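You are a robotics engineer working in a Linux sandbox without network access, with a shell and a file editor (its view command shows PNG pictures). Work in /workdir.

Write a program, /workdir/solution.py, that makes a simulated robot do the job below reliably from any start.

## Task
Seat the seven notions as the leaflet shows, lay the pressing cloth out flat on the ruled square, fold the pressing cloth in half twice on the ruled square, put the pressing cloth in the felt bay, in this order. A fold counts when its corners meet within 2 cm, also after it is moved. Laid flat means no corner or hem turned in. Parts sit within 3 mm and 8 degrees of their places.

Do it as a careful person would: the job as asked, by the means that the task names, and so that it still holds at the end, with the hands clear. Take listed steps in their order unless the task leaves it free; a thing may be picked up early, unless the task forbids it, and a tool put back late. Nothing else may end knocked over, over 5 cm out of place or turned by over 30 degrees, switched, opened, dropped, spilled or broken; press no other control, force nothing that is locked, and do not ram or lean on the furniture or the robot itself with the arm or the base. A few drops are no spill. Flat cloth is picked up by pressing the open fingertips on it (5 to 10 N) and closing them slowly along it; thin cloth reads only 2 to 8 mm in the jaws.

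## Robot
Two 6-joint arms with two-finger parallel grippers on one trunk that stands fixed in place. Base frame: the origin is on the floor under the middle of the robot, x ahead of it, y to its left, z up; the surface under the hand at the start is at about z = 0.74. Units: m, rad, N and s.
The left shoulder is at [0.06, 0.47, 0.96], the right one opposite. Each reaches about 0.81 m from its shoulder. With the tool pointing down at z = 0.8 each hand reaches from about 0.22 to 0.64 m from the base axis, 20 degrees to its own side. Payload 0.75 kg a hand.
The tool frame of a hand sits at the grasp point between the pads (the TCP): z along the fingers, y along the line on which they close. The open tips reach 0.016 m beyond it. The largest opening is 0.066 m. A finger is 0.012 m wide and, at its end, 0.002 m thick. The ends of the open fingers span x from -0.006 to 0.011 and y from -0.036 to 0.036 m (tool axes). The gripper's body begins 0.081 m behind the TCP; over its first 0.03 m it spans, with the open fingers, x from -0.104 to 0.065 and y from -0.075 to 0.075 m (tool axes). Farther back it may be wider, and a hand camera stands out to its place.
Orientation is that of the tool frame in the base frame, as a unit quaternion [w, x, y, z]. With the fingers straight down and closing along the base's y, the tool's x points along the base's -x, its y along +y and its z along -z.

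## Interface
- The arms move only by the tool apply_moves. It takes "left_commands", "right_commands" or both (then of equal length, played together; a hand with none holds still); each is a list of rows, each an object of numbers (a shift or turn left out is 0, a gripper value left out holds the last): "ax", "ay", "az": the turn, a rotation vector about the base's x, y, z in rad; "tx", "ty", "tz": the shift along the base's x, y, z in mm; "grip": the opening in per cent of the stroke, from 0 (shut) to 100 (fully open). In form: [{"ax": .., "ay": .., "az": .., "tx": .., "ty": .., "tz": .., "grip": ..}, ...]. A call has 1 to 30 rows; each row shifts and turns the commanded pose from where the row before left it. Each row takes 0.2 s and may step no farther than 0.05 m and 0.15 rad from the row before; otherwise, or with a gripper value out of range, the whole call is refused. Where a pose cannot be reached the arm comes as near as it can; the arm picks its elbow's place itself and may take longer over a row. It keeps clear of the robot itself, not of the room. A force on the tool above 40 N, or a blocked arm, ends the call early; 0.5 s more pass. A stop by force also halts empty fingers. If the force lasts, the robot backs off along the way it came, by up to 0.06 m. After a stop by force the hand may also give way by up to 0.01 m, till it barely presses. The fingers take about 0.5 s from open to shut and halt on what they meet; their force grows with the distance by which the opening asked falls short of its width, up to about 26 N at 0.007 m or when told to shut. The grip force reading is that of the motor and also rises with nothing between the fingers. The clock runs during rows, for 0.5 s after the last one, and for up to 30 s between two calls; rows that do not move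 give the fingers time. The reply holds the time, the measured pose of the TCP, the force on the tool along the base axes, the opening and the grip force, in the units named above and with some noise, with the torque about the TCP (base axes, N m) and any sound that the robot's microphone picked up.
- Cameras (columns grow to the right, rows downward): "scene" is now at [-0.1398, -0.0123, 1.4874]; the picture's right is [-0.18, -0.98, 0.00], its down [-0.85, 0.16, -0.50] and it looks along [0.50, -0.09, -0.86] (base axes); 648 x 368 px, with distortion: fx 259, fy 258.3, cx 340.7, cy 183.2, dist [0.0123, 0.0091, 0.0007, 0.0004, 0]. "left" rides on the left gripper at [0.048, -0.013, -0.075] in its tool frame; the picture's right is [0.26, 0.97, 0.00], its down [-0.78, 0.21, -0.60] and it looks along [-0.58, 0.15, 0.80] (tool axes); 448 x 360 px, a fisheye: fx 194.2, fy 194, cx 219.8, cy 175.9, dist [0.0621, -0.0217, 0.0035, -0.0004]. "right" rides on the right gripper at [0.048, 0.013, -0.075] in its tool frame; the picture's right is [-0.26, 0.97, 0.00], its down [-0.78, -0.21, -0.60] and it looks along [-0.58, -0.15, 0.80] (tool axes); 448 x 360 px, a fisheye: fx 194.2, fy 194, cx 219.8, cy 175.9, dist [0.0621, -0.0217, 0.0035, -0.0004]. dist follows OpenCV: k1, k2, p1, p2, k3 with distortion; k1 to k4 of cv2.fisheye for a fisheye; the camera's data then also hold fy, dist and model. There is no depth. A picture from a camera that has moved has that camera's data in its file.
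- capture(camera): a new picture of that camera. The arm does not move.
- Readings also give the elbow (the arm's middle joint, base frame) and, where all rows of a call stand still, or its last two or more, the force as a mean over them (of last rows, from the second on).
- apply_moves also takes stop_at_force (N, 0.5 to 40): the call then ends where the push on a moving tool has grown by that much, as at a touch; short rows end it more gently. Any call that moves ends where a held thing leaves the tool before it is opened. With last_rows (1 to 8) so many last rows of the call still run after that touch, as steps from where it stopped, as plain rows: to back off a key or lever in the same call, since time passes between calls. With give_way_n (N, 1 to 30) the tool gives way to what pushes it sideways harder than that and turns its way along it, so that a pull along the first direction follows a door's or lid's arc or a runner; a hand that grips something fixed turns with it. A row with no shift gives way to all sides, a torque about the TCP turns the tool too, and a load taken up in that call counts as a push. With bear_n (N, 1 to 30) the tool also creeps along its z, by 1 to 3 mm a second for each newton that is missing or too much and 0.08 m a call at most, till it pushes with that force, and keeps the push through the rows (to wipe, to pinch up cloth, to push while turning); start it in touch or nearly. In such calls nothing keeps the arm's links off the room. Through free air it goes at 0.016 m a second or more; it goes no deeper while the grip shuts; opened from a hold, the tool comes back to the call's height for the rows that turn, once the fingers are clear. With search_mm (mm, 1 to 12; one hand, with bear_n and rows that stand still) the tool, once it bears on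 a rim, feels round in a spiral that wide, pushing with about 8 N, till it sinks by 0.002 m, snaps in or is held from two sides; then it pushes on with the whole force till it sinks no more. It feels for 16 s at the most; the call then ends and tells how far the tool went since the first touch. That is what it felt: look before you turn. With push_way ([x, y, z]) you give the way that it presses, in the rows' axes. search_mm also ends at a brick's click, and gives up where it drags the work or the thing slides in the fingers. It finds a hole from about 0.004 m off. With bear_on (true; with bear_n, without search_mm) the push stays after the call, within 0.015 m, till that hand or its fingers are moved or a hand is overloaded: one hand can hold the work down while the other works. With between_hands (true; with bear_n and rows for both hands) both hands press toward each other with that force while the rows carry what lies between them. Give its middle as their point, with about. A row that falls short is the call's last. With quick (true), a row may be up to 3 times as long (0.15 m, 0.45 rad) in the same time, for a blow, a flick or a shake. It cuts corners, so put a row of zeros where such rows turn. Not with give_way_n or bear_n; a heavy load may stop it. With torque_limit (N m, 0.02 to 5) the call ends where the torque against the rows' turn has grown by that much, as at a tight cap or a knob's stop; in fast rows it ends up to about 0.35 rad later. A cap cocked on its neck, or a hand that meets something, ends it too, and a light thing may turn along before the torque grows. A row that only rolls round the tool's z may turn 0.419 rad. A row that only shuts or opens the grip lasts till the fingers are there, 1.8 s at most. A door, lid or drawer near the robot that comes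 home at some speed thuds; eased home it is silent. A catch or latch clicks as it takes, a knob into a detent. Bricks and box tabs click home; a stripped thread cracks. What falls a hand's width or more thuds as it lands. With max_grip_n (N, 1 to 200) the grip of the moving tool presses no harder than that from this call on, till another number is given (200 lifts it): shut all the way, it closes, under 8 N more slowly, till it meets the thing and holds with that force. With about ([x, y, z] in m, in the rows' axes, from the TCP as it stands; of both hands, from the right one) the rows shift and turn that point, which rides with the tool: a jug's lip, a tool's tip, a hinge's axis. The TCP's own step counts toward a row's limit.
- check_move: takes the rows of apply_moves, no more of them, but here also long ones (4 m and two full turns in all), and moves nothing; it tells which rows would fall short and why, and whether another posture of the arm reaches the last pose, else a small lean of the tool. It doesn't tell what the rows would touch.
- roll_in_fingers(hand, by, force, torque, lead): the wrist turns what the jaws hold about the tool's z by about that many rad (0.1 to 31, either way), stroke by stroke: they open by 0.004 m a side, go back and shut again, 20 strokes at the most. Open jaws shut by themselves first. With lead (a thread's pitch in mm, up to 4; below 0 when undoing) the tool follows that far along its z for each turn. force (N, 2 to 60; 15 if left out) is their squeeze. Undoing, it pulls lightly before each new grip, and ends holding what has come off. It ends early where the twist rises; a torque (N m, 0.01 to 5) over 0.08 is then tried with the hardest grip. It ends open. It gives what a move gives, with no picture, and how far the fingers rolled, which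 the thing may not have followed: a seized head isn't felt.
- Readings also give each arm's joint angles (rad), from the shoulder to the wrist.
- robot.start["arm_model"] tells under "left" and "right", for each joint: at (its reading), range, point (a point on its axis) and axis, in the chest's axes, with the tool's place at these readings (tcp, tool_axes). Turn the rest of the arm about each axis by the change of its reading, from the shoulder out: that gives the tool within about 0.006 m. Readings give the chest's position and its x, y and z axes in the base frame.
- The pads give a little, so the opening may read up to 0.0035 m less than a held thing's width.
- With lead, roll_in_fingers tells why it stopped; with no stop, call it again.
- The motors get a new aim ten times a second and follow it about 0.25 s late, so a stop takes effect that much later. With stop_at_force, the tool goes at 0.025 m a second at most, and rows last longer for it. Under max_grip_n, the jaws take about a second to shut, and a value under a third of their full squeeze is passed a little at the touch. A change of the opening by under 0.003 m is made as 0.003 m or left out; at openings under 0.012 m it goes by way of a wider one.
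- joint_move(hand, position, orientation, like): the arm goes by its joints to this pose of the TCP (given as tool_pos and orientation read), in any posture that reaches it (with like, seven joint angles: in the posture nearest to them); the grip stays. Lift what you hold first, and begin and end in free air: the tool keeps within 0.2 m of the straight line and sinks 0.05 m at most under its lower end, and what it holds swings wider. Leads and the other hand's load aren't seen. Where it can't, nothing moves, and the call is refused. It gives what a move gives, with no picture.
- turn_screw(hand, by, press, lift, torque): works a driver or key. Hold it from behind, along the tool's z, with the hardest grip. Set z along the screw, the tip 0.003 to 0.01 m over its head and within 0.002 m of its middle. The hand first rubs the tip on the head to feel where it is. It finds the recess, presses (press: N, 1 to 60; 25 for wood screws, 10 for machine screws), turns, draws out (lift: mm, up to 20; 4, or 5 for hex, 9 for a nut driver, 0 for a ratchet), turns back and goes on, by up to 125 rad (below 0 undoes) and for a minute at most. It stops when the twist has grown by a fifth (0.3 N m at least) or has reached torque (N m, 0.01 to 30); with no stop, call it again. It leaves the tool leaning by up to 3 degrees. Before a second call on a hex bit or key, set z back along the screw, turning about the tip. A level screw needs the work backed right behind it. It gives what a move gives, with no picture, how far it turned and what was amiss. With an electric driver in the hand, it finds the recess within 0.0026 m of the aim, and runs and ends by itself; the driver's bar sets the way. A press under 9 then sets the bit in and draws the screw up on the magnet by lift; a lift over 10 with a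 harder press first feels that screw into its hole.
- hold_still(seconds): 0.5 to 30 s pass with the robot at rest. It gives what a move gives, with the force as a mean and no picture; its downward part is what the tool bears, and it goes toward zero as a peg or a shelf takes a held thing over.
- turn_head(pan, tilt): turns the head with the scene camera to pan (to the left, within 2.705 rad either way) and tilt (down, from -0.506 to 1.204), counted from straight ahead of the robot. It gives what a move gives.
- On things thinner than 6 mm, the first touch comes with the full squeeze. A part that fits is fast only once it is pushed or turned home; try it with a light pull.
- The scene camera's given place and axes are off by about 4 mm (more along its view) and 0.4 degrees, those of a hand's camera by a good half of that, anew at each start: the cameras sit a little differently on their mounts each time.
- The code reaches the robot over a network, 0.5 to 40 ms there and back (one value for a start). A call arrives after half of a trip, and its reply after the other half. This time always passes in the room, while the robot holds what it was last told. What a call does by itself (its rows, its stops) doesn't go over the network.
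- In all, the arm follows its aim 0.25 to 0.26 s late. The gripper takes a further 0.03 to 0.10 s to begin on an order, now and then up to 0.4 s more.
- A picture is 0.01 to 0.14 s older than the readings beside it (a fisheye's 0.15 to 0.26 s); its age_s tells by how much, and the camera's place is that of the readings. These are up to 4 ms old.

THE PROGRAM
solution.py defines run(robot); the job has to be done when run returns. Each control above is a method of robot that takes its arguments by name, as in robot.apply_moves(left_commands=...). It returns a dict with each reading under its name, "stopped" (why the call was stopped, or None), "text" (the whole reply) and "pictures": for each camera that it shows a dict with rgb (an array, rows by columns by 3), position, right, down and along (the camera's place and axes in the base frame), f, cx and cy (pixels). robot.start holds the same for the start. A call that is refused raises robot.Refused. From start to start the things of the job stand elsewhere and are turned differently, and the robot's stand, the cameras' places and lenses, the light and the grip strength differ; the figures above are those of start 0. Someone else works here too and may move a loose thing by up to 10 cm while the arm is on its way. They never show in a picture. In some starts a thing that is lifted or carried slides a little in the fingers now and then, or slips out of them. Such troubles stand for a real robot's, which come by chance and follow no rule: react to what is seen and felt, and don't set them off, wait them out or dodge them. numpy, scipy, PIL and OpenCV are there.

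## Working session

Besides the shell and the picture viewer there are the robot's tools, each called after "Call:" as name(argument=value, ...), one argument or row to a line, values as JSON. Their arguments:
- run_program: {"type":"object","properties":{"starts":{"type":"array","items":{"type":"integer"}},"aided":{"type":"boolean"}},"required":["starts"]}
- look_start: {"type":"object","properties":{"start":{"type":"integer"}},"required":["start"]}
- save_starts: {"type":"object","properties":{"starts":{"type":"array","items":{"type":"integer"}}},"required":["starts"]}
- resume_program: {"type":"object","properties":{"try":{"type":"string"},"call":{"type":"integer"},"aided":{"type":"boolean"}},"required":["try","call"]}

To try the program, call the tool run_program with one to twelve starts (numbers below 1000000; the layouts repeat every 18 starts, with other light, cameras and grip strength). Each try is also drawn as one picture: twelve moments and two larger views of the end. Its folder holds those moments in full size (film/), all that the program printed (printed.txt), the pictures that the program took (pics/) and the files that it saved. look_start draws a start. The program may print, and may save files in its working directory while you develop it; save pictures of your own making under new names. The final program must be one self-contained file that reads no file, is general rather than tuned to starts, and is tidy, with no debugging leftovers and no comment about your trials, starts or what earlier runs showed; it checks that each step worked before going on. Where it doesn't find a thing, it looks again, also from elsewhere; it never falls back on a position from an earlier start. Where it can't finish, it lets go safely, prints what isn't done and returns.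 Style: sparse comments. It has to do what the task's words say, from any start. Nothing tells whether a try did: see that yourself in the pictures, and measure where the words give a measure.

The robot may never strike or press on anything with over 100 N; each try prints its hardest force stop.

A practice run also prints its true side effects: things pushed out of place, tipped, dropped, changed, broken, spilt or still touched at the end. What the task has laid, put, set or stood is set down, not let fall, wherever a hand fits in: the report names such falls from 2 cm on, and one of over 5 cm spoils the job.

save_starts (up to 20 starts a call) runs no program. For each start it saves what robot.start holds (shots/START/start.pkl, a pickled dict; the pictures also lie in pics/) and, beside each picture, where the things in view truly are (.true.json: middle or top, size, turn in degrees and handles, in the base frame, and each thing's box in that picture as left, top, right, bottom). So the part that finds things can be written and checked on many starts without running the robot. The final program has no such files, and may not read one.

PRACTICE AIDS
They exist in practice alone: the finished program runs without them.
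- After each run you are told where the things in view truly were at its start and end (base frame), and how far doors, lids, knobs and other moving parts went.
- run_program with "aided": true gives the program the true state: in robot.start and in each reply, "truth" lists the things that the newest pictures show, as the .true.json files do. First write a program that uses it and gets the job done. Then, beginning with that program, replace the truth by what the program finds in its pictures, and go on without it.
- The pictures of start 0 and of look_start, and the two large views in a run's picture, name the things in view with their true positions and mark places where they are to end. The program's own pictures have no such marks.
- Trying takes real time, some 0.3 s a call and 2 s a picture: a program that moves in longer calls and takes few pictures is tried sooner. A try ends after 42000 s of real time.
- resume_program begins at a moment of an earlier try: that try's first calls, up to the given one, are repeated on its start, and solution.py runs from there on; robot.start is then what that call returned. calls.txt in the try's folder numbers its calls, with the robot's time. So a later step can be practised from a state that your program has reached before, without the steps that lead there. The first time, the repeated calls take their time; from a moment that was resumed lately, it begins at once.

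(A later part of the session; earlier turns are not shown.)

View /workdir/view/a.png

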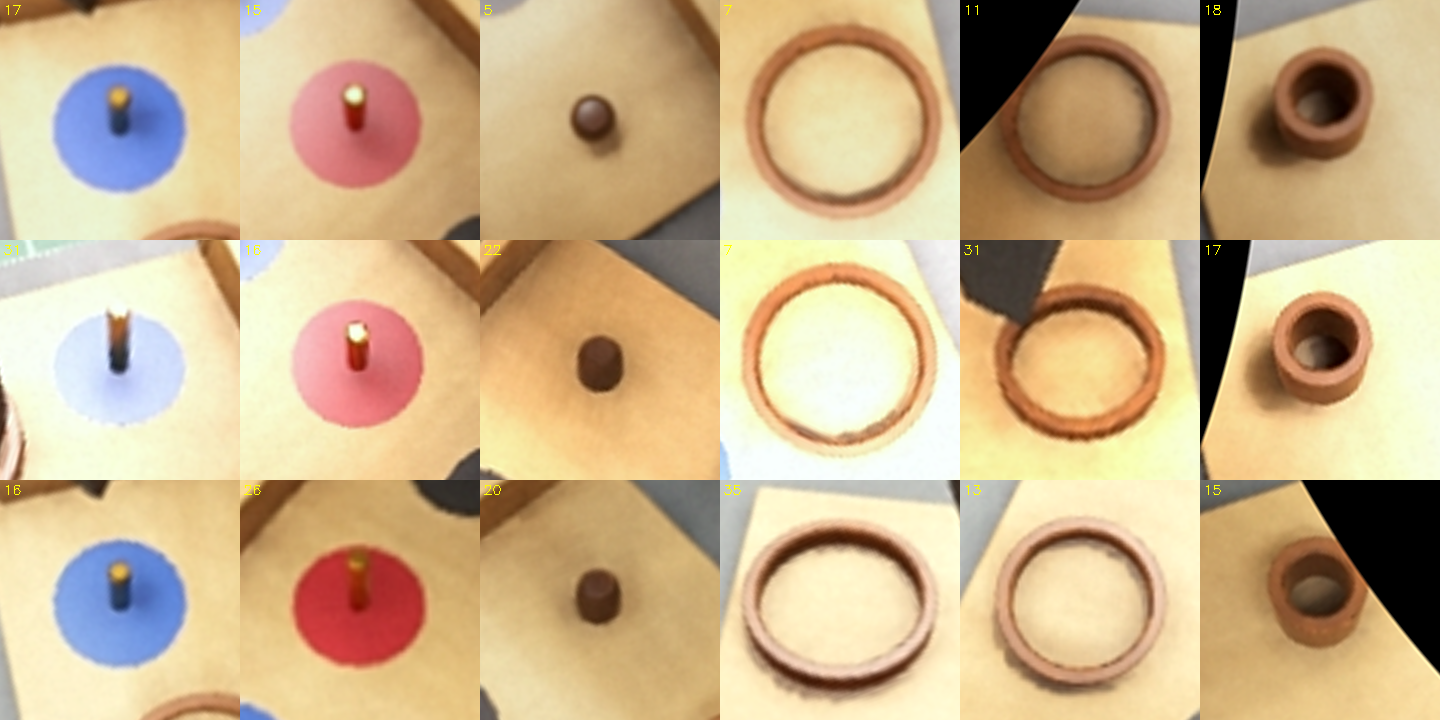

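```bash
cd /workdir && cat > src/e_tray_sight.py <<'E'
BOARD = 0.008


class Turned:
    """A round shape, given by pairs of radius and height in mm."""

    def __init__(self, *profile):
        self.radius, self.height = np.max(profile, 0) / 1e3
        self.points = np.concatenate([circle([0, 0, z], r, 48)[0] for r, z in profile]) / 1e3

    def outline(self, pose, eye, spacing=0.003):
        """Points and directions along its silhouette, which has the shape on its right."""
        points = pose(self.points)
        axis = unit(points.mean(0) - eye)
        across = unit(np.cross(axis, [0.6, 0.8, 0.1]))
        flat = (points - eye) @ np.c_[across, np.cross(axis, across)] * (length(points.mean(0) - eye) / ((points - eye) @ axis))[:, None]
        loop = cv2.convexHull((1e3 * flat).astype(np.float32), returnPoints=False)[:, 0]
        loop = np.r_[loop, loop[0]]
        marks = np.r_[0, np.cumsum(length(np.diff(flat[loop], axis=0)))]
        count = max(12, int(marks[-1] / spacing))
        places = np.interp((np.arange(count) + 0.5) / count * marks[-1], marks, np.arange(len(marks)))
        a, b = points[loop[places.astype(int)]], points[loop[places.astype(int) + 1]]
        return a + (b - a) * (places % 1)[:, None], unit(b - a)


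def in_clear(view, hidden=()):
    """The pixels that show neither the fingers nor these sets of points."""
    rows, columns = np.indices(view.rgb.shape[:2])
    clear = (np.hypot(columns - view.centre[0], rows - view.centre[1]) < (218 if view.fisheye else np.inf)).astype(np.uint8)
    fingers = [view.hand(FINGER * [1, side, 1] + [0, side * view.opening / 2, 0]) for side in (1, -1)] if view.fisheye else []
    for points in fingers + list(hidden):
        cv2.fillConvexPoly(clear, cv2.convexHull(view.project(points).round().astype(np.int32)), 0)
    return cv2.erode(clear, disc(3), borderValue=0).astype(np.float32)
E
python3 - <<'P'
import re
s=open('/workdir/src/b_robot.py').read()
s=s.replace("""        return view.placed(arm.pose * view.mount)

    def scene""","""        view.opening = arm.width
        return view.placed(arm.pose * view.mount)

    def scene""")
open('/workdir/src/b_robot.py','w').write(s)
s=open('/workdir/src/e_tray_sight.py').read()
s=s.replace("""    fingers = [view.hand(FINGER * [1, side, 1] + [0, side * view.opening / 2, 0]) for side in (1, -1)] if view.fisheye else []
    for points in fingers + list(hidden):
""","""    hidden = list(hidden)
    if view.fisheye:
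        hand = view.pose * view.mount.inverse()
        hidden += [hand(finger_points(view.opening, side)) for side in (1, -1)]
    for points in hidden:
""")
open('/workdir/src/e_tray_sight.py','w').write(s)
s=open('/workdir/src/b_robot.py').read()
a=s.index('def hand_points'); b=s.index('def hand_solids')
s=s[:a]+'''def finger_points(width, side):
    back, across, outer = lattice(np.r_[0:0.04:0.004, 0.04:0.1:0.01], [0, 0.5, 1], [0, 0.5, 1]).T
    return np.c_[(0.006 + 0.15 * back) * across - (0.004 + 0.36 * back) * (1 - across),
                 side * (width / 2 + outer * np.minimum(0.002 + 0.48 * back, 0.042)), TIP - back]


def hand_points(width):
    """Points on the fingers and on the gripper's body, in the frame of the pads."""
    body = [lattice(*(np.linspace(a, b, n) for a, b, n in zip(*box, (7, 7, 3)))) for box in BODY]
    return np.concatenate([finger_points(width, side) for side in (1, -1)] + body)


'''+s[b:]
open('/workdir/src/b_robot.py','w').write(s)
s=open('/workdir/devhook.py').read()
s=s.replace("if hasattr(v,'mount'): d['mount']=(v.mount.p,v.mount.R)","if hasattr(v,'mount'): d['mount']=(v.mount.p,v.mount.R); d['opening']=v.opening")
open('/workdir/devhook.py','w').write(s)
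s=open('/workdir/dev.py').read()
s=s.replace("v=View.__new__(View);","v=View.__new__(View); v.opening=OPENING;")
open('/workdir/dev.py','w').write(s)
P
cat > t_tray.py <<'E'
from dev import *
V=[v for r in ('078_start0','078_start2','078_start7','078_start11') for v in views(r) if v.tag=='tray']
# name: x,y,r,h
G=dict(blue=[-88,90,19,0.2],red=[-88,30,19,0.2],black=[-88,-30,19,0.2],peg=[-88,-90,6,14],tape=[-147,80,28,6],cush=[-147,-5,24.5,6],sock=[-147,-85,13.5,22],tape_i=[-147,80,24,6],cush_i=[-147,-5,20.5,6],sock_i=[-147,-85,9,22],board=[-180,125,-125,0])
def parts(G,eye):
    out={}
    for n,(x,y,r,h) in G.items():
        if n=='board':
            c=np.array([[-52,y,0],[x,y,0],[x,r,0],[-52,r,0]])/1e3
            segs=[]
            for a,b in zip(c,c[1:]):
                segs.append(segment(a,b,14))
            out[n]=joined(segs)
        elif n.endswith('_i'):
            p,t=circle(np.array([x,y,h])/1e3,r/1e3,40); near=(t[:,1]*(eye-p)[:,0]-t[:,0]*(eye-p)[:,1])>0
            if n!='sock_i': p[~near,2]=0
            out[n]=(p,t*(1 if n!='sock_i' else -1))
        elif h<1: p,t=circle(np.array([x,y,h])/1e3,r/1e3,40); out[n]=(p,-t)
        else: out[n]=Turned((r,0),(r,h)).outline(Pose([x/1e3,y/1e3,0],np.eye(3)),eye)
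    return out
def prep(v):
    v.clear=in_clear(v); v.lum=np.log(v.rgb[...,:2].mean(-1)+15).astype(np.float32)
    v.tray=Pose(at_height(tpos(v,'wooden fitting tray'),0.748),np.eye(3))
def fit(v,G,spans):
    P=parts(G,v.tray.local(v.pose.p)); p,t=joined(list(P.values())); v.names=np.concatenate([[n]*len(P[n][0]) for n in P])
    hold=Pose(v.tray([-0.11,0,0]),np.eye(3)); m=hold.inverse()*v.tray
    cur=lambda x:(v.project((hold.nudged(x)*m)(p)),v.project((hold.nudged(x)*m)(p+1e-4*t)))
    f=Fit(cur,lambda uv:-rise(sample(v.lum,uv))*(sample(v.clear,uv).min(1,keepdims=True)>0.5),[0.003]*3+[0.01]*3,spans,least=0.05)
    v.tray=hold.nudged(f.x)*m; v.p,v.t=p,t; uv,ah=cur(f.x); v.uv=uv; v.n=unit(ah-uv)[:,::-1]*[-1,1]; v.miss=f.miss; v.f=f
    return f
for v in V: prep(v); fit(v,G,[6,4,3,2])
if __name__=='__main__':
  for it in range(5):
    for v in V: fit(v,G,[2,2])
    for n in G:
        A=[];b=[]
        for v in V:
            k=v.names==n; p,t,nn,ms=v.p[k],v.t[k],v.n[k],v.miss[k]; ok=np.abs(ms)<1.5
            rad=p-np.r_[G[n][:2],0]/1e3; rad[:,2]=0; rad=unit(rad)
            D=[np.array([1,0,0.])+0*p,np.array([0,1,0.])+0*p,rad,UP*(p[:,2:]/max(G[n][3]/1e3,1e-4))*(G[n][3]>1)]
            if n=='board': i=np.arange(42)//14; D=[np.array([1,0,0.])*(i==1)[:,None],np.array([0,1,0.])*(i==0)[:,None],np.array([0,1,0.])*(i==2)[:,None],0*p]
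            J=np.stack([((v.project(v.tray(p+1e-3*d))-v.project(v.tray(p)))*nn).sum(1) for d in D],1)
            w=1/np.sqrt(1+(ms[ok]/0.4)**2); A.append(J[ok]*w[:,None]); b.append(-ms[ok]*w)
        A=np.vstack(A); b=np.concatenate(b); d=np.linalg.solve(A.T@A+1e-2*np.eye(4),A.T@b)
        if n in('blue','black'): d[:2]=0
        G[n]=list(np.array(G[n])+d)
        if it==4: print(n,np.round(G[n],2),len(b),b.std().round(2))
  for v in V[::3]: print(v.f.good.sum(),np.isfinite(v.miss).sum(),(1e3*(v.tray.p-at_height(tpos(v,'wooden fitting tray'),0.748))).round(1),np.degrees(turn_between(np.eye(3),v.tray.R)).round(2),(1e3*v.f.sigma[:3]).round(2))
  ims=[]
  for v in (V[1],V[10]):
    im=big(v.rgb*(0.6+0.4*v.clear[...,None]),2); dots(im,v.uv[v.f.good],2,(0,255,0)); dots(im,v.uv[~v.f.good],2,(255,0,0)); ims.append(im[::-1,::-1])
  show('a',montage(ims,2,0.8))
E
python3 t_tray.py
```

```text
blue [-88.    90.    19.11   0.2 ] 625 0.17
red [-88.    30.    19.25   0.2 ] 756 0.14
black [-88.   -30.    19.09   0.2 ] 892 0.16
peg [-88.21 -90.13   6.18  10.93] 240 0.15
tape [-147.13   80.16   27.75    6.75] 611 0.24
cush [-146.98   -5.02   24.1     8.18] 779 0.23
sock [-147.1   -85.27   12.85   23.12] 383 0.22
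tape_i [-147.23   80.31   22.89    0.39] 509 0.27
cush_i [-147.34   -4.87   19.39    7.76] 750 0.22
sock_i [-146.89  -84.96    8.84   21.94] 554 0.23
board [-179.61  124.93 -124.91    0.  ] 544 0.16
342 391 [-1.  -0.6  0.2] [-0.22 -0.42 -0.23] [0.04 0.05 0.11]
184 195 [-1.   1.2 -1.8] [ 0.45  0.37 -0.19] [0.05 0.04 0.11]
350 386 [-0.3 -0.3  1. ] [-0.18 -0.83  0.02] [0.03 0.05 0.13]
167 181 [-0.3  0.8 -1.8] [ 0.24  0.37 -0.06] [0.05 0.04 0.12]
355 393 [-0.3 -0.6  0.6] [-0.09 -0.53 -0.08] [0.03 0.04 0.11]
195 218 [-0.4  0.9 -1.2] [ 0.18  0.17 -0.07] [0.05 0.04 0.1 ]
365 398 [ 0.8 -0.5  0.3] [-0.11 -0.43  0.11] [0.03 0.04 0.11]
186 200 [ 1.   1.  -1.6] [0.38 0.32 0.11] [0.05 0.05 0.11]
```

View /workdir/view/a.png

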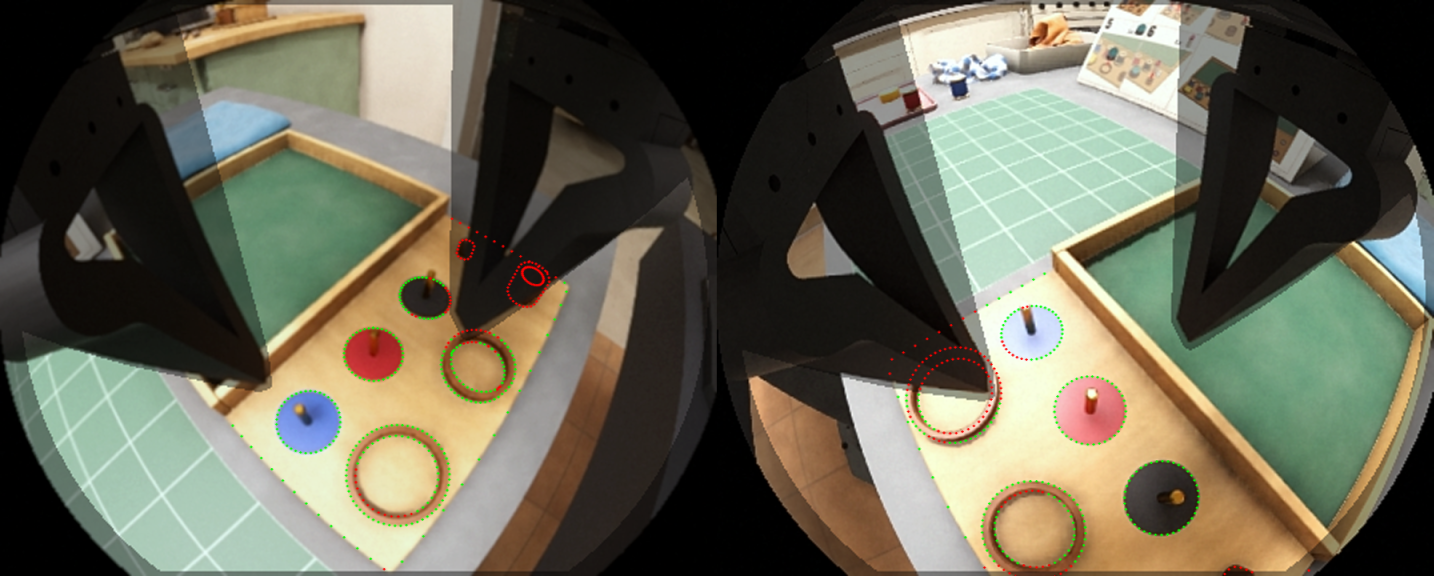

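```bash
cd /workdir && cat > t_prof.py <<'E'
from dev import *
from scipy.optimize import least_squares
V=[v for r in ('078_start0','078_start2','078_start7','078_start11') for v in views(r) if v.tag=='pink']
PR={'red cotton reel':[(15,0),(15,40)],'tailors thimble':[(10,0),(10,3),(9,12),(8,19),(5,23)],'round tape measure':[(22.5,0),(22.5,19),(21,22)],
'little pincushion':[(17.5,0),(18,14),(19,22),(17,30),(12,35),(5,38)],'chalk pen':[(7.5,0),(7.5,30),(8,46),(7,54),(3,64)]}
def grad(im): return lambda uv: length(rise(sample(im,uv)))
ims=[]
for n,pr in PR.items():
    pr=np.array(pr,float)
    for it in range(4):
        A=[];b=[]; errs=[]
        for v in V:
            if not hasattr(v,'clear'): v.clear=in_clear(v); v.log=np.log(v.rgb+15)
            c=at_height(tpos(v,n),v.truth[n]['foot_top_z'][0]); P=Pose(c,np.eye(3))
            p,t=Turned(*pr).outline(P,v.pose.p,0.002)
            if sample(v.clear,v.project(p)).min()<0.5: continue
            f=Fit(lambda x:(v.project(p+x),v.project(p+x+1e-4*t)),grad(v.log),[0.003,0.003,0.0005],[3,2,2],least=0.04)
            errs.append(f.x*1e3)
            uv,ah=v.project(p+f.x),v.project(p+f.x+1e-4*t); nn=unit(ah-uv)[:,::-1]*[-1,1]; ok=np.abs(f.miss)<1.5
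            rad=unit((p-c)*[1,1,0]); z=(p-c)[:,2]*1e3
            J=np.stack([((v.project(p+f.x+1e-3*rad*np.interp(z,pr[:,1],e)[:,None])-uv)*nn).sum(1) for e in np.eye(len(pr))],1)
            A.append(J[ok]); b.append(-f.miss[ok])
            if it==3 and len(errs) in (2,7):
                im,pts=zoom(v,c+UP*pr[-1,1]/2e3,0.036,200); cc=pts.mean((0,1)); ex,ey=unit(pts[0,1]-pts[0,0]),unit(pts[1,0]-pts[0,0]); d=p+f.x-v.pose.p; d=d*(length(cc-v.pose.p)/(d@unit(cc-v.pose.p)))[:,None]+v.pose.p-cc
                dots(im,np.c_[d@ex,d@ey]/0.072*199+99.5,1,(0,255,0),0.8); ims.append(im)
        A=np.vstack(A); b=np.concatenate(b); pr[:,0]+=np.linalg.solve(A.T@A+0.5*np.eye(len(pr)),A.T@b)
    print(n,pr.round(1).tolist(),len(errs),b.std().round(2),np.mean(errs,0).round(1),np.std(errs,0).round(1))
show('a',montage(ims,5,1.0))
E
python3 t_prof.py
```

```text
red cotton reel [[13.3, 0.0], [16.0, 40.0]] 15 0.49 [0.7 0.8 0.1] [1.2 0.7 0.2]
tailors thimble [[10.0, 0.0], [10.1, 3.0], [8.3, 12.0], [6.2, 19.0], [3.6, 23.0]] 16 0.5 [0.2 0.2 0.1] [0.8 0.7 0.1]
round tape measure [[22.4, 0.0], [22.6, 19.0], [20.1, 22.0]] 11 0.33 [ 0.7  1.3 -0.1] [0.7 0.5 0.4]
little pincushion [[18.1, 0.0], [17.5, 14.0], [19.2, 22.0], [17.5, 30.0], [12.0, 35.0], [5.0, 38.0]] 15 0.28 [ 0.5  0.5 -0.1] [0.8 0.5 0.4]
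chalk pen [[7.3, 0.0], [4.9, 30.0], [8.0, 46.0], [6.6, 54.0], [3.1, 64.0]] 16 0.47 [ 0.1  0.  -0. ] [0.6 0.3 0.2]
```

View /workdir/view/a.png

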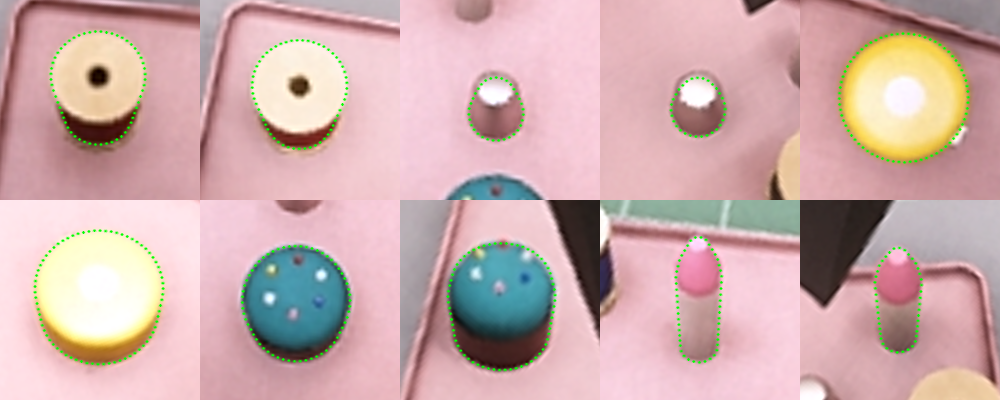

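```bash
cd /workdir && python3 - <<'P'
s=open('/workdir/src/e_tray_sight.py').read()
s+='''

def edges(view, clear, signed=False):
    """The response to steps in colour, or only to those that are darker on the right."""
    image = np.log(view.rgb + 15)
    if signed:
        image = image[..., :2].mean(-1)

    def response(uv):
        steps = rise(sample(image, uv))
        return (-steps if signed else length(steps)) * (sample(clear, uv[:, uv.shape[1] // 2]) > 0.5)[:, None]

    return response


def fit_outline(view, curve, pivot, response, spread, spans, least):
    """The twist about the pivot that brings points with directions along them onto edges."""
    points, along = curve
    ends = np.stack([points, points + 1e-4 * along]) - pivot.p
    spread = np.array(spread)
    free = np.flatnonzero(spread)

    def moved(x):
        twist = np.zeros(6)
        twist[free] = x
        return Pose(pivot.p + pivot.R @ twist[:3], turn(pivot.R @ twist[3:]))

    fit = Fit(lambda x: view.project(moved(x)(ends)), response, spread[free], spans, least=least)
    fit.change = moved(fit.x) * Pose(-pivot.p, np.eye(3))
    return fit


TRAY_MARKS = [((-0.088, y), Turned((19, 0), (19, 0.2))) for y in (0.09, 0.03, -0.03)] + [
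    ((-0.088, -0.09), Turned((6.2, 0), (6.2, 11))), ((-0.147, 0.08), Turned((27.8, 0), (27.8, 7))),
    ((-0.147, -0.005), Turned((24.1, 0), (24.1, 8))), ((-0.147, -0.085), Turned((12.9, 0), (12.9, 22.5)))]
TRAY_EDGE = np.array([[-0.052, 0.125, 0], [-0.18, 0.125, 0], [-0.18, -0.125, 0], [-0.052, -0.125, 0]])
TRAY_LINES = joined([segment(a, b, 20) for a, b in zip(TRAY_EDGE, TRAY_EDGE[1:])] + [circle([-0.147, -0.085, 0.022], 0.0088, 20)])
BAY = np.array([0.065, 0.0, 0.0])
BAY_SIZE = np.array([0.216, 0.236])


def search_tray(view, clear):
    """The place where the wooden board and the felt bay fit the picture best."""
    plan = Plan((0.05, 0.9), (-0.85, 0.0), 0.003, TABLE + BOARD)
    r, g, b = np.moveaxis(plan.draw(view, blur(view.rgb, 0.6)), -1, 0)
    seen, level = plan.draw(view, clear), (r + g + b) / 3 + 10
    wood = (soft_step((np.minimum(r, 1.15 * g) - b) / level - 0.15, 0.05) * (r > 0.97 * g) * (1.6 * g > r) - 0.5) * seen
    felt = (soft_step((g - r) / level - 0.3, 0.05) * (g > b) - 0.5) * seen
    stencil = Plan((-0.24, 0.241), (-0.24, 0.241), plan.cell, 0)
    best = (0, None)
    for yaw in np.radians(np.arange(-30, 31, 2)):
        local = flat_pose(0, 0, yaw, 0).local(stencil.points)
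        board = (np.abs(local[..., :2] - [-0.115, 0]) - [0.065, 0.125]).max(-1)
        board = np.where(board < 0, 1, -1.0 * (board < 0.03) * (local[..., 0] < -0.05))
        for centre, shape in TRAY_MARKS[:3]:
            board[length(local[..., :2] - centre) < shape.radius] = -2
        bay = (np.abs((local - BAY)[..., :2]) - BAY_SIZE / 2).max(-1)
        bay = np.where(bay < 0, 0.3, -0.3 * (bay < 0.03))
        rating = sum(cv2.filter2D(a.astype(np.float32), -1, k.astype(np.float32), borderType=0) for a, k in ((wood, board), (felt, bay)))
        _, top, _, place = cv2.minMaxLoc(rating)
        if top > best[0]:
            best = (top, flat_pose(*plan.point(place)[:2], yaw, plan.z))
    return best[1]


def fit_tray(view, clear, tray, spans):
    """The tray's pose as this camera has it, if its seats and edges match."""
    response = edges(view, clear, True)
    curve = joined([shape.outline(tray * flat_pose(*centre, 0, 0), view.pose.p) for centre, shape in TRAY_MARKS]
                   + [(tray(TRAY_LINES[0]), TRAY_LINES[1] @ tray.R.T)])
    fit = fit_outline(view, curve, tray * flat_pose(-0.11, 0, 0, 0), response, [0.01, 0.01, 0.003, 0.01, 0.01, 0.05], spans, 0.05)
    fit.pose = fit.change * tray
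    fit.shown = (sample(clear, view.project(fit.change(curve[0]))) > 0.5).sum()
    fit.sure = fit.good.sum() > max(45, 0.65 * fit.shown)
    return fit


def see_tray(view, tray, hidden=()):
    """Looks for the tray where it was, then anywhere; None if it is not seen."""
    clear = in_clear(view, hidden)
    fit = None if tray is None else fit_tray(view, clear, tray, [5, 3, 2, 2])
    if fit is None or not fit.sure:
        guess = search_tray(view, clear)
        if guess is None:
            return None
        fits = [fit_tray(view, clear, guess.shifted(shift), [8, 5, 3, 2]) for shift in lattice(*[[-0.006, 0, 0.006]] * 2, [0])]
        fit = fit_tray(view, clear, max(fits, key=lambda fit: fit.good.sum()).pose, [2, 2])
    return fit.pose if fit.sure else None
'''
open('/workdir/src/e_tray_sight.py','w').write(s)
P
cat > src/f_notion_sight.py <<'E'
def darkness(r, g, b):
    return -np.log(r + g + b + 30) / 0.9


def glint(r, g, b):
    return np.log(np.minimum(g, b) + 10) / 0.35


def yellow(r, g, b):
    return (np.minimum(r, g) - b) / (g + 10) / 0.25


def teal(r, g, b):
    return (np.minimum(g, b) - r) / (g + 10) / 0.5


def magenta(r, g, b):
    return np.clip((np.minimum(r, b) - g) / (r + 30), 0, 0.3) / 0.12


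class Notion:
    """A round thing made of parts from the top down; its cue marks one ring of radii against another at some height."""

    def __init__(self, name, parts, cue, rings, seat, entry, grip, thread=None):
        self.name, self.parts, self.cue, self.thread = name, parts, cue, thread
        self.level, self.rings = rings[0] / 1e3, np.array(rings[1:]) / 1e3
        self.seat, self.entry, self.grip = flat_pose(*TRAY_MARKS[seat][0], 0, 0), entry / 1e3, grip / 1e3
        self.radius, self.height = max(part.radius for part in parts), max(part.height for part in parts)
        self.points = np.concatenate([part.points[::4] for part in parts])
        self.pose = None

    def solid(self):
        return Solid(self.pose, [-self.radius] * 2 + [0], [self.radius] * 2 + [self.height], self.radius)

    def outline(self, view, pose):
        curves, covers = [], []
        for part in self.parts[::1 if pose.local(view.pose.p)[2] > self.height / 2 else -1]:
            points, along = part.outline(pose, view.pose.p, 0.002)
            uv = view.project(points).astype(np.float32)
            free = np.array([all(cv2.pointPolygonTest(cover, tuple(map(float, p)), True) < -2 for cover in covers) for p in uv])
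            curves.append((points[free], along[free]))
            covers.append(uv)
        return joined(curves)

    def fit(self, view, clear, pose, spread, spans):
        """Fits its outline; share is the part of it that lies on edges, among the part that is shown."""
        curve = self.outline(view, pose)
        fit = fit_outline(view, curve, pose * flat_pose(0, 0, 0, self.height / 2), edges(view, clear), spread, spans, 0.06)
        shown = sample(clear, view.project(fit.change(curve[0]))) > 0.5
        fit.pose, fit.shown, fit.share = fit.change * pose, shown.mean(), fit.good.sum() / max(shown.sum(), 1)
        return fit

    def response(self, view, clear, plan):
        """How much each place of the plan looks like its foot, and whether that can be told."""
        uv = view.project(plan.points + UP * self.level)
        cue = sample(self.cue(*np.moveaxis(blur(view.rgb, 0.6), -1, 0)).astype(np.float32), uv)
        half = int(self.rings.max() / plan.cell) + 1
        radius = length(np.moveaxis(np.indices((2 * half + 1,) * 2) - half, 0, -1)) * plan.cell
        inner, outer = (((radius >= a) & (radius <= b)).astype(np.float32) for a, b in self.rings)
        seen = cv2.filter2D(sample(clear, uv), -1, outer / outer.sum()) > 0.99
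        rough = np.sqrt(np.maximum(cv2.filter2D(cue * cue, -1, outer / outer.sum()) - cv2.filter2D(cue, -1, outer / outer.sum()) ** 2, 0))
        return np.minimum(cv2.filter2D(cue, -1, inner / inner.sum() - outer / outer.sum()) - ROUGH[self.cue.__name__] * rough, 1) * seen, seen

    def wears_thread(self, views, pose):
        """How well the side of a reel at this pose shows its own thread."""
        colours = []
        for view in views:
            way = view.pose.p - pose.p
            slant = length(way[:2]) / way[2]
            if slant > 0.25:
                points = pose.p + 0.0133 * heading(bearing(way) + np.linspace(-0.6, 0.6, 5)) + UP * (0.021 - 0.002 / slant)
                uv = view.project(points)
                colours += list(sample(view.rgb, uv)[sample(view.clear, uv) > 0.5])
        if not colours:
            return None
        r, g, b = np.median(colours, 0)
        return "blue" if b > 1.2 * r + 8 else "red" if r > 1.8 * g + 12 else "black"


ROUGH = dict(darkness=2.0, glint=0.0, yellow=0.5, teal=0.5, magenta=0.0)


def the_notions():
    """In the leaflet's order."""
    reel = [Turned((3.4, 39.9), (3.4, 40)), Turned((15.7, 37.5), (15.7, 40)), Turned((13.3, 3.5), (13.3, 37))]
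    return [Notion(colour + " reel", reel, darkness, (40, (0, 2.5), (6, 12)), seat, 32, 10, colour)
            for seat, colour in enumerate(("blue", "red", "black"))] + [
        Notion("thimble", [Turned((6.3, 20.5), (4, 23)), Turned((10.2, 0), (10.2, 2.5), (8.3, 18))], glint,
               (21, (0, 4), (7.5, 10)), 3, 14, 5),
        Notion("tape measure", [Turned((22.5, 0), (22.5, 19), (20.1, 22))], yellow, (20, (17, 22), (25, 32)), 4, 8, 10),
        Notion("pincushion", [Turned((17.5, 15), (19.1, 22), (17.5, 30), (12, 35), (5, 38)), Turned((18, 0), (18, 14))], teal,
               (27, (0, 16), (22, 28)), 5, 8, 11),
        Notion("chalk pen", [Turned((8, 44), (8, 47), (6.6, 54), (3.1, 64)), Turned((7.5, 0), (7.5, 44))], magenta,
               (51, (0, 5), (11, 16)), 6, 22, 27)]


def sightings(notion, views, plan, count=5):
    """Upright poses at which these views show such a thing, the best first, each with its rating."""
    responses, seen = (np.sum(maps, 0) for maps in zip(*(notion.response(view, view.clear, plan) for view in views)))
    mean = responses / (seen + 0.3)
    peaks = np.argwhere((mean == ndimage.maximum_filter(mean, int(0.02 / plan.cell))) & (mean > 0.15))
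    found = []
    for index in sorted(map(tuple, peaks), key=lambda index: -mean[index])[:count]:
        fits = [notion.fit(view, view.clear, Pose(plan.points[index], np.eye(3)), [0.003, 0.003, 0, 0, 0, 0], [4, 2, 2]) for view in views]
        fits = [fit for fit in fits if fit.shown > 0.7]
        if fits:
            pose = Pose(np.median([fit.pose.p for fit in fits], 0), np.eye(3))
            found.append((mean[index] * np.mean([fit.share for fit in fits]) ** 2, pose, mean[index], np.mean([fit.share for fit in fits])))
    return sorted(found, key=lambda item: -item[0])
E
cat > t_det.py <<'E'
from dev import *
import time
for r in sys.argv[1:]:
    A=views(r); V=[v for v in A if v.tag=='pink'][:4]; m=V[0].mat
    for v in V: v.clear=in_clear(v)
    plan=Plan((0.2,m.p[0]+0.19),m.p[1]+np.array([0.1,0.58]),0.0015,TABLE+0.003); t0=time.time()
    for n,name in zip(the_notions(),NAMES):
        if n.thread in('red','black'): continue
        out=[]
        for s,p,c,sh in sightings(n,V,plan)[:4 if n.thread else 3]:
            d={k:length((tpos(V[-1],k)-p.p)[:2]) for k in NAMES}; k=min(d,key=d.get)
            out.append(f'{s:.2f}({c:.2f},{sh:.2f}) '+(k[:5] if d[k]<0.03 else '-')+f' {1e3*d[k]:.0f}'+(f' {n.wears_thread(V,p)}' if n.thread else ''))
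        print(n.name[:6],' | '.join(out))
    tr=[]
    for v in A:
        if v.tag in('tray','scene'):
            p=see_tray(v,None); tr.append(None if p is None else (1e3*(p.p-tpos(A[-1],'wooden fitting tray'))[:2]).round().astype(int).tolist())
    print(tr,round(time.time()-t0,1))
E
python3 t_det.py 078_start0 078_start2 078_start7 078_start11
```

```text
blue r 0.82(0.87,0.97) black 2 black | 0.81(0.87,0.97) black 2 black | 0.73(0.93,0.89) blue  1 blue | 0.66(0.93,0.84) red c 2 red
thimbl 0.79(0.91,0.93) tailo 2 | 0.79(0.91,0.93) tailo 2 | 0.79(0.91,0.93) tailo 2
tape m 0.72(0.87,0.91) round 2 | 0.72(0.87,0.91) round 2 | 0.71(0.87,0.91) round 2
pincus 0.65(0.91,0.84) littl 1 | 0.65(0.91,0.84) littl 1 | 0.57(0.91,0.79) littl 1
chalk  0.48(0.57,0.92) chalk 1 | 0.02(0.22,0.33) - 74 | 0.02(0.27,0.29) - 73
[[0, -1], [-1, -1], [-1, 0], [-1, 0], [-1, 1], [-1, 1], [-1, 1], [-1, -1]] 5.8
blue r 0.72(0.81,0.94) blue  2 blue | 0.65(0.91,0.85) red c 1 red | 0.65(0.91,0.84) black 1 black | 0.63(0.91,0.83) black 1 black
thimbl 0.10(0.91,0.34) black 5 | 0.10(0.91,0.33) black 5 | 0.10(0.91,0.33) black 5
tape m 0.83(0.93,0.95) round 2 | 0.05(0.34,0.37) black 5 | 0.01(0.21,0.25) red c 4
pincus 0.60(0.87,0.83) littl 1 | 0.56(0.87,0.80) littl 1 | 0.26(0.87,0.54) littl 2
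chalk  0.40(0.51,0.89) chalk 0 | 0.03(0.22,0.36) - 102 | 0.02(0.16,0.35) - 123
[[2, -2], [0, 0], [0, 0], None, [0, 1], [0, 1], None, [2, -3]] 5.0
blue r 0.62(0.87,0.84) blue  1 blue | 0.59(0.79,0.87) black 1 black | 0.40(0.51,0.88) red c 2 red
thimbl 0.73(0.91,0.90) tailo 0 | 0.72(0.91,0.89) tailo 0 | 0.18(0.90,0.45) red c 3
tape m 0.74(0.87,0.92) round 1 | 0.74(0.87,0.92) round 1 | 0.03(0.17,0.41) red c 13
pincus 0.48(0.93,0.72) littl 1 | 0.48(0.93,0.72) littl 1 | 0.36(0.93,0.62) littl 1
chalk  0.42(0.56,0.86) chalk 1 | 0.03(0.26,0.36) - 63 | 0.02(0.18,0.35) - 80
[[2, -2], [0, -1], [-1, 0], [0, 0], [0, 1], [0, 1], [-1, 1], [2, -2]] 4.6
blue r 0.82(0.93,0.94) black 1 black | 0.82(0.93,0.94) black 1 black | 0.82(0.93,0.94) black 1 black | 0.81(0.93,0.93) black 1 black
thimbl 0.81(0.91,0.94) tailo 0 | 0.81(0.91,0.94) tailo 0 | 0.14(0.91,0.40) red c 4
tape m 0.64(0.77,0.91) round 2 | 0.64(0.77,0.91) round 2 | 0.39(0.77,0.72) round 2
pincus 0.58(0.87,0.82) littl 1 | 0.58(0.87,0.82) littl 1 | 0.56(0.87,0.80) littl 1
chalk  0.42(0.58,0.85) chalk 2 | 0.02(0.22,0.33) - 177 | 0.02(0.22,0.30) - 97
[[3, -2], [1, -1], [1, 0], [0, 0], [1, 1], [1, 1], [1, 0], [3, -2]] 4.6
```

```bash
cd /workdir && python3 - <<'P'
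s=open('/workdir/src/f_notion_sight.py').read()
s=s.replace("self.seat, self.entry, self.grip = flat_pose(*TRAY_MARKS[seat][0], 0, 0), entry / 1e3, grip / 1e3",
"self.seat, self.entry = np.r_[TRAY_MARKS[seat][0], 0], entry / 1e3\n        self.tips, self.waist = np.array(grip) / 1e3")
s=s.replace("seat, 32, 10, colour","seat, 32, (10, 30), colour").replace("3, 14, 5)","3, 14, (5, 11))").replace("4, 8, 10)","4, 8, (10, 16))").replace("5, 8, 11)","5, 8, (11, 22))").replace("6, 22, 27)","6, 22, (27, 40))")
s=s.replace("return np.minimum(cv2.filter2D(cue, -1, inner / inner.sum() - outer / outer.sum()) - ROUGH[self.cue.__name__] * rough, 1) * seen, seen","return np.tanh(cv2.filter2D(cue, -1, inner / inner.sum() - outer / outer.sum()) - ROUGH[self.cue.__name__] * rough) * seen, seen")
s=s.replace("        self.pose = None\n","        self.pose = self.hold = None\n        self.seated = False\n")
s=s.replace("""            found.append((mean[index] * np.mean([fit.share for fit in fits]) ** 2, pose, mean[index], np.mean([fit.share for fit in fits])))
    return sorted(found, key=lambda item: -item[0])""","""            share = np.mean([fit.share for fit in fits])
            if share > 0.6 and mean[index] > 0.25:
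                found.append((mean[index] * share ** 2, pose))
    return [pose for _, pose in sorted(found, key=lambda item: -item[0])]""")
s=s.replace("the best first, each with its rating.","the best first.")
s=s.replace("def fit(self, view, clear, pose, spread, spans):","def fit(self, view, pose, spread, spans):").replace("edges(view, clear), spread","edges(view, view.clear), spread").replace("shown = sample(clear, view","shown = sample(view.clear, view")
s=s.replace("def response(self, view, clear, plan)","def response(self, view, plan)").replace("cv2.filter2D(sample(clear, uv)","cv2.filter2D(sample(view.clear, uv)").replace("notion.response(view, view.clear, plan)","notion.response(view, plan)").replace("notion.fit(view, view.clear, ","notion.fit(view, ")
open('/workdir/src/f_notion_sight.py','w').write(s)
s=open('/workdir/src/b_robot.py').read()
s=s.replace("        self.mat = None\n","        self.mat = self.tray = None\n")
open('/workdir/src/b_robot.py','w').write(s)
P
cat > src/f_notions.py <<'E'
FLOOR = TABLE + 0.004
OVERHEAD = 0.835


def tray_solids(tray, notions):
    """The tray's walls and the things that stand on its board."""
    x, y = BAY_SIZE / 2
    walls = [([-x - 0.007, -y - 0.007], [-x, y + 0.007]), ([x, -y - 0.007], [x + 0.007, y + 0.007]),
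             ([-x, -y - 0.007], [x, -y]), ([-x, y], [x, y + 0.007])]
    solids = [Solid(tray, BAY + np.r_[low, -BOARD], BAY + np.r_[high, 0.028]) for low, high in walls]
    for notion in notions:
        size = (notion.radius + 0.003, notion.height) if notion.seated else (0.003 if notion.thread else notion.radius + 0.005, notion.entry)
        solids.append(post(tray(notion.seat), *size))
    return solids


def obstacles(rig, notions, but):
    others = [notion for notion in notions if notion is not but]
    loose = [notion.solid() for notion in others if not notion.seated and notion.pose is not None]
    return surroundings(rig) + loose + (tray_solids(rig.tray, others) if rig.tray else [])


def clear_look(rig, arm):
    view = look_on_mat(rig, arm)
    view.clear = in_clear(view)
    return view


def rise_to(arm, z):
    return arm.pose.shifted(UP * max(0, z - tip_of(arm)[2]))


def find_notions(rig, notions):
    """Finds the loose notions with the left camera, from more places while some are missing."""
    arm, views = rig.left, []
    loose = [notion for notion in notions if not notion.seated]
    plan = Plan((0.19, rig.mat.p[0] + 0.2), rig.mat.p[1] + np.array([-0.15, 0.62]), 0.0015, FLOOR - 0.001)
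    for x, y, z, yaw in ((-0.07, 0.27, 0.2, -0.2), (-0.07, 0.42, 0.2, -0.2), (0.02, 0.3, 0.21, -0.1), (-0.1, 0.33, 0.16, -0.9),
                         (-0.08, 0.15, 0.2, -0.6), (0.04, 0.2, 0.18, -0.3), (-0.1, 0.3, 0.16, 0.6), (0.0, 0.46, 0.17, 0.0)):
        rig.go(arm, [rise_to(arm, OVERHEAD), arm.over(rig.mat([x, y, z]), yaw)], width=OPENING, within=0.02)
        views.append(clear_look(rig, arm))
        if len(views) > 2:
            taken = []
            for notion in sorted(loose, key=lambda notion: -notion.radius):
                poses = [pose for pose in sightings(notion, views, plan)
                         if all(length(pose.p - other.pose.p) > 0.8 * (other.radius + notion.radius) for other in taken)
                         and (not notion.thread or notion.wears_thread(views, pose) == notion.thread)]
                notion.pose = poses[0] if poses else None
                taken += [notion] * bool(poses)
            if len(taken) == len(loose):
                return


def spot(notion, view, within=0.02):
    """The notion's pose if the view shows it standing about where it was."""
    x, y, z = notion.pose.p
    poses = sightings(notion, [view], Plan((x - 0.04 - within, x + 0.04 + within), (y - 0.04 - within, y + 0.04 + within), 0.001, z), 3)
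    poses = [pose for pose in poses if length(pose.p - notion.pose.p) < within]
    return poses[0] if poses else None


def grasp(notion, foot, yaw, pitch, tips):
    """The hand's pose on the upright notion, with the fingertips that high above its foot."""
    R = tool_axes(yaw, pitch * heading(yaw)[:2])
    waist = max(notion.waist, tips + 0.005)
    return Pose(foot + UP * waist - R @ [0, 0, TIP - (waist - tips) / np.cos(pitch)], R)


def grasps(arm, notion, foot, solids, tips, margin, pitches=(0, -0.15, 0.15, -0.3, 0.3, -0.45, 0.45, -0.6)):
    """Ways to hold the notion at this place as cost, yaw and pitch, the easiest first."""
    options = []
    for pitch in pitches:
        for swing in np.radians(np.arange(-150, 151, 10)):
            pose = grasp(notion, foot, arm.outward(foot) + swing, pitch, tips)
            room = clearance(pose, 2 * (notion.radius + margin), solids)
            if arm.reaches(pose) and room > 0:
                options.append((0.1 * swing ** 2 + 2 * abs(pitch) + 3 * max(0, 1 - room / 0.012) ** 2, arm.outward(foot) + swing, pitch))
        if options and min(options)[0] < 0.3:
            break
    return sorted(options)


def holds(arm, notion):
    return 1.45 * notion.radius - 0.002 < arm.width < 2 * notion.radius + 0.003


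def check_hold(arm, notion, view):
    """Measures how the notion sits between the fingers; False if it is not there."""
    if not holds(arm, notion):
        return False
    hand = view.pose * view.mount.inverse()
    fit = notion.fit(view, hand * notion.hold, [0.002, 0.0007, 0.002, 0.005, 0.01, 0], [4, 3, 2, 2])
    if fit.share < 0.7:
        fits = [notion.fit(view, hand * notion.hold * Pose([x, 0, z], turn([0, tilt, 0])), [0.004, 0.0007, 0.004, 0.005, 0.1, 0], [8, 5, 3, 2])
                for x, z, tilt in lattice([-0.004, 0, 0.004], [0, -0.005, -0.01], [-0.2, 0, 0.2])]
        fit = max(fits + [fit], key=lambda fit: fit.share)
    if fit.share > 0.5:
        notion.hold = hand.inverse() * fit.pose
    notion.pose = hand * notion.hold
    notion.fitted = fit
    return True


def holding(notion, foot, yaw, R=np.eye(3)):
    """The hand's pose that stands the held notion at this place."""
    return Pose(foot, R @ turn(UP * yaw)) * notion.hold.inverse()


def pick_up(rig, arm, notion, choose, tips):
    """choose() gives the yaw and pitch for the notion's present place."""
    for _ in range(3):
        way = choose()
        if way is None:
            return False
        pose = grasp(notion, notion.pose.p, *way, tips)
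        rig.go(arm, [rise_to(arm, OVERHEAD), pose.shifted(UP * (OVERHEAD - notion.pose.p[2] - tips))], width=OPENING)
        seen = spot(notion, clear_look(rig, arm))
        if seen is None:
            return False
        moved, notion.pose = length(seen.p - notion.pose.p), seen
        if moved < 0.005:
            break
    pose, opening = grasp(notion, notion.pose.p, *way, tips), min(2 * notion.radius + 0.014, OPENING)
    rig.go(arm, pose.shifted(UP * (notion.height - tips + 0.008)), 0.015, opening, 0.001)
    if rig.go(arm, pose, 0.008, opening, 0.001):
        rig.grip({arm: 2 * notion.radius - 0.003}, 4)
        rig.grip({arm: 0.0}, 2)
        notion.hold = arm.pose.inverse() * flat_pose(*notion.pose.p[:2], way[0], notion.pose.p[2])
        notion.hold.p[1] = 0
        rig.move({arm: arm.pose.shifted(UP * 0.015)}, 0.008)
        if check_hold(arm, notion, clear_look(rig, arm)):
            return True
    rig.let_go([arm], opening)
    rig.go(arm, rise_to(arm, OVERHEAD), 0.02)
    return False


def carry(rig, arm, notion, goal, solids):
    """Takes the held notion to above the goal, no higher than what lies between asks for."""
    base = notion.hold.p[2] if False else 0
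    points = np.concatenate([hand_points(arm.width), notion.hold(notion.points)])
    for level in np.arange(max((goal * notion.hold).p[2], TABLE + 0.022), 0.84, 0.01):
        route = [pose.shifted(UP * max(0, level - (pose * notion.hold).p[2])) for pose in (arm.pose, goal)]
        if all(solid.gap(arm.between(*route, t)(points)) > 0.008 for t in np.linspace(0, 1, 25) for solid in solids if solid is not PLATFORM):
            break
    return rig.go(arm, route, 0.022, within=0.002) and holds(arm, notion)


def release(rig, arm, notion):
    rig.grip({arm: arm.width + 0.003}, 3)
    rig.let_go([arm], 2 * notion.radius + 0.009, 2)
    rig.move({arm: [arm.pose.shifted(UP * (notion.height + 0.004)), rise_to(arm, max(OVERHEAD, tip_of(arm)[2] + notion.height + 0.01))]}, 0.012)


def hand_over(rig, notion, notions):
    """The left hand stands the notion on the ruled square, where the right one reaches it."""
    arm, solids = rig.left, obstacles(rig, notions, notion)
    tips = max(notion.tips, 0.01)

    def choose():
        options = grasps(arm, notion, notion.pose.p, solids, tips, 0.007)
        return options[0][1:] if options else None

    if not pick_up(rig, arm, notion, choose, tips):
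        return False
    place = np.array([max(0.31, rig.mat.p[0] - 0.15), min(0.0, rig.mat.p[1] + 0.15), TABLE])
    pitch = yaw_and_lean(arm.pose.R)[1] @ heading(yaw_and_lean(arm.pose.R)[0])[:2]
    yaw = grasps(arm, notion, place, solids, tips, 0.007, [pitch])[0][1]
    if not carry(rig, arm, notion, holding(notion, place, yaw), solids):
        return False
    rig.go(arm, holding(notion, place + UP * 0.008, yaw), 0.012, within=0.002)
    if not check_hold(arm, notion, clear_look(rig, arm)):
        return False
    rig.go(arm, holding(notion, place - UP * 0.0005, yaw), 0.003, within=0.0015)
    release(rig, arm, notion)
    notion.pose = Pose(place, np.eye(3))
    return True


def look_at_tray(rig, notions, held=None):
    """The tray as the right camera has it now, which also checks what the hand holds."""
    view = clear_look(rig, rig.right)
    if held and not check_hold(rig.right, held, view):
        return None
    hidden = [held.pose(held.points)] if held else []
    if rig.tray:
        hidden += [rig.tray(notion.seat + notion.points) for notion in notions if notion.seated]
    return see_tray(view, rig.tray, hidden)


def find_tray(rig, notions, held=None):
    arm = rig.right
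    for x, y, z, yaw in ((-0.08, -0.3, 0.19, 0.0), (-0.1, -0.25, 0.2, -0.5), (-0.08, -0.38, 0.2, 0.5), (-0.02, -0.3, 0.24, 0.0)):
        rig.go(arm, [rise_to(arm, OVERHEAD), arm.over(rig.mat([x, y, z]), yaw)], within=0.02)
        tray = look_at_tray(rig, notions, held)
        if tray:
            rig.tray = flat_pose(*tray.p[:2], bearing(tray.R[:, 0]), TABLE + BOARD)
            return
    raise Failed("the fitting tray was not found")


def insert(rig, notion, notions, yaw):
    arm = rig.right
    for attempt in range(6):
        tray = look_at_tray(rig, notions, notion)
        if tray is None:
            return False
        seat = tray(notion.seat)
        miss = seat + UP * (notion.entry + 0.005) - notion.pose.p
        rig.tray = flat_pose(*(rig.tray.p + seat - rig.tray(notion.seat))[:2], bearing(tray.R[:, 0]), TABLE + BOARD)
        print("   miss", (1e3 * miss).round(1), (1e3 * notion.hold.p).round(1), np.degrees(turn_between(tray.R, notion.pose.R @ turn(-UP * bearing((tray.R.T @ notion.pose.R)[:, 0])))).round(1), round(notion.fitted.share, 2))
        if length(miss[:2]) < 0.0005 and abs(miss[2]) < 0.003:
            break
        rig.go(arm, holding(notion, seat + UP * (notion.entry + 0.005), yaw), 0.01, within=0.0004)
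    for height in (notion.entry - 0.004, 0.0):
        goal = holding(notion, seat + UP * height, yaw)
        rig.move({arm: goal}, 0.003)
        print("   down", (1e3 * (arm.pose.p - goal.p)).round(1), arm.force)
    return True


def seat_notion(rig, notion, notions):
    arm, solids = rig.right, obstacles(rig, notions, notion)
    _, yaw, pitch = grasps(arm, notion, rig.tray(notion.seat), solids, notion.tips, 0.005)[0]

    def choose():
        options = grasps(arm, notion, notion.pose.p, solids, notion.tips, 0.007, [pitch])
        return options[0][1:] if options else None

    if not pick_up(rig, arm, notion, choose, notion.tips):
        return False
    above = holding(notion, rig.tray(notion.seat) + UP * (notion.entry + 0.012), yaw)
    if not carry(rig, arm, notion, above, solids + [Solid(rig.tray, [-0.18, -0.125, -BOARD], [0.18, 0.125, 0.03])]):
        return False
    if not insert(rig, notion, notions, yaw):
        return False
    release(rig, arm, notion)
    notion.seated = True
    return True
E
cat > e49.py <<'E'
def where(n):
    t=SPY.truth[[k for k in SPY.truth if k.endswith(n.name) or k==n.name.replace(' ',' cotton ')][0]]
    return np.array(t['centre'])-SPY.truth['ruled square']['top']+RIG.mat.p-UP*n.height/2,t
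_ch=check_hold
def check_hold(arm,n,view):
    r=_ch(arm,n,view); LOG[-1].update(tag='hand '+n.name,name=n.name,hold=(n.hold.p,n.hold.R))
    if arm is RIG.left or not r or sys._getframe(1).f_code.co_name=='pick_up': print(SPY.n,'hold',arm.name[0],r,arm.width,(1e3*n.hold.p).round(1),round(n.fitted.share,2) if r else '',(1e3*(n.pose.p-where(n)[0])).round(1),where(n)[1]['tilt'])
    return r
def body(robot):
    rig,L,R=begin(robot) if 'STATE' not in globals() else resume(robot)
    N=the_notions(); find_tray(rig,N); find_notions(rig,N)
    for n in N:
        print(n.name, hand_over(rig,n,N), end=' '); rig.go(L,L.over(rig.mat([-0.07,0.33,0.18]),-0.2),within=0.02); 
        print(seat_notion(rig,n,N)); v=clear_look(rig,R); LOG[-1]['tag']='seated '+n.name
        p,t=where(n); print('   seated',(1e3*(p-rig.tray(n.seat))).round(1),t['tilt']); mark(rig,n.name)
E
./x.sh e49.py
```

```text
(no output)
```

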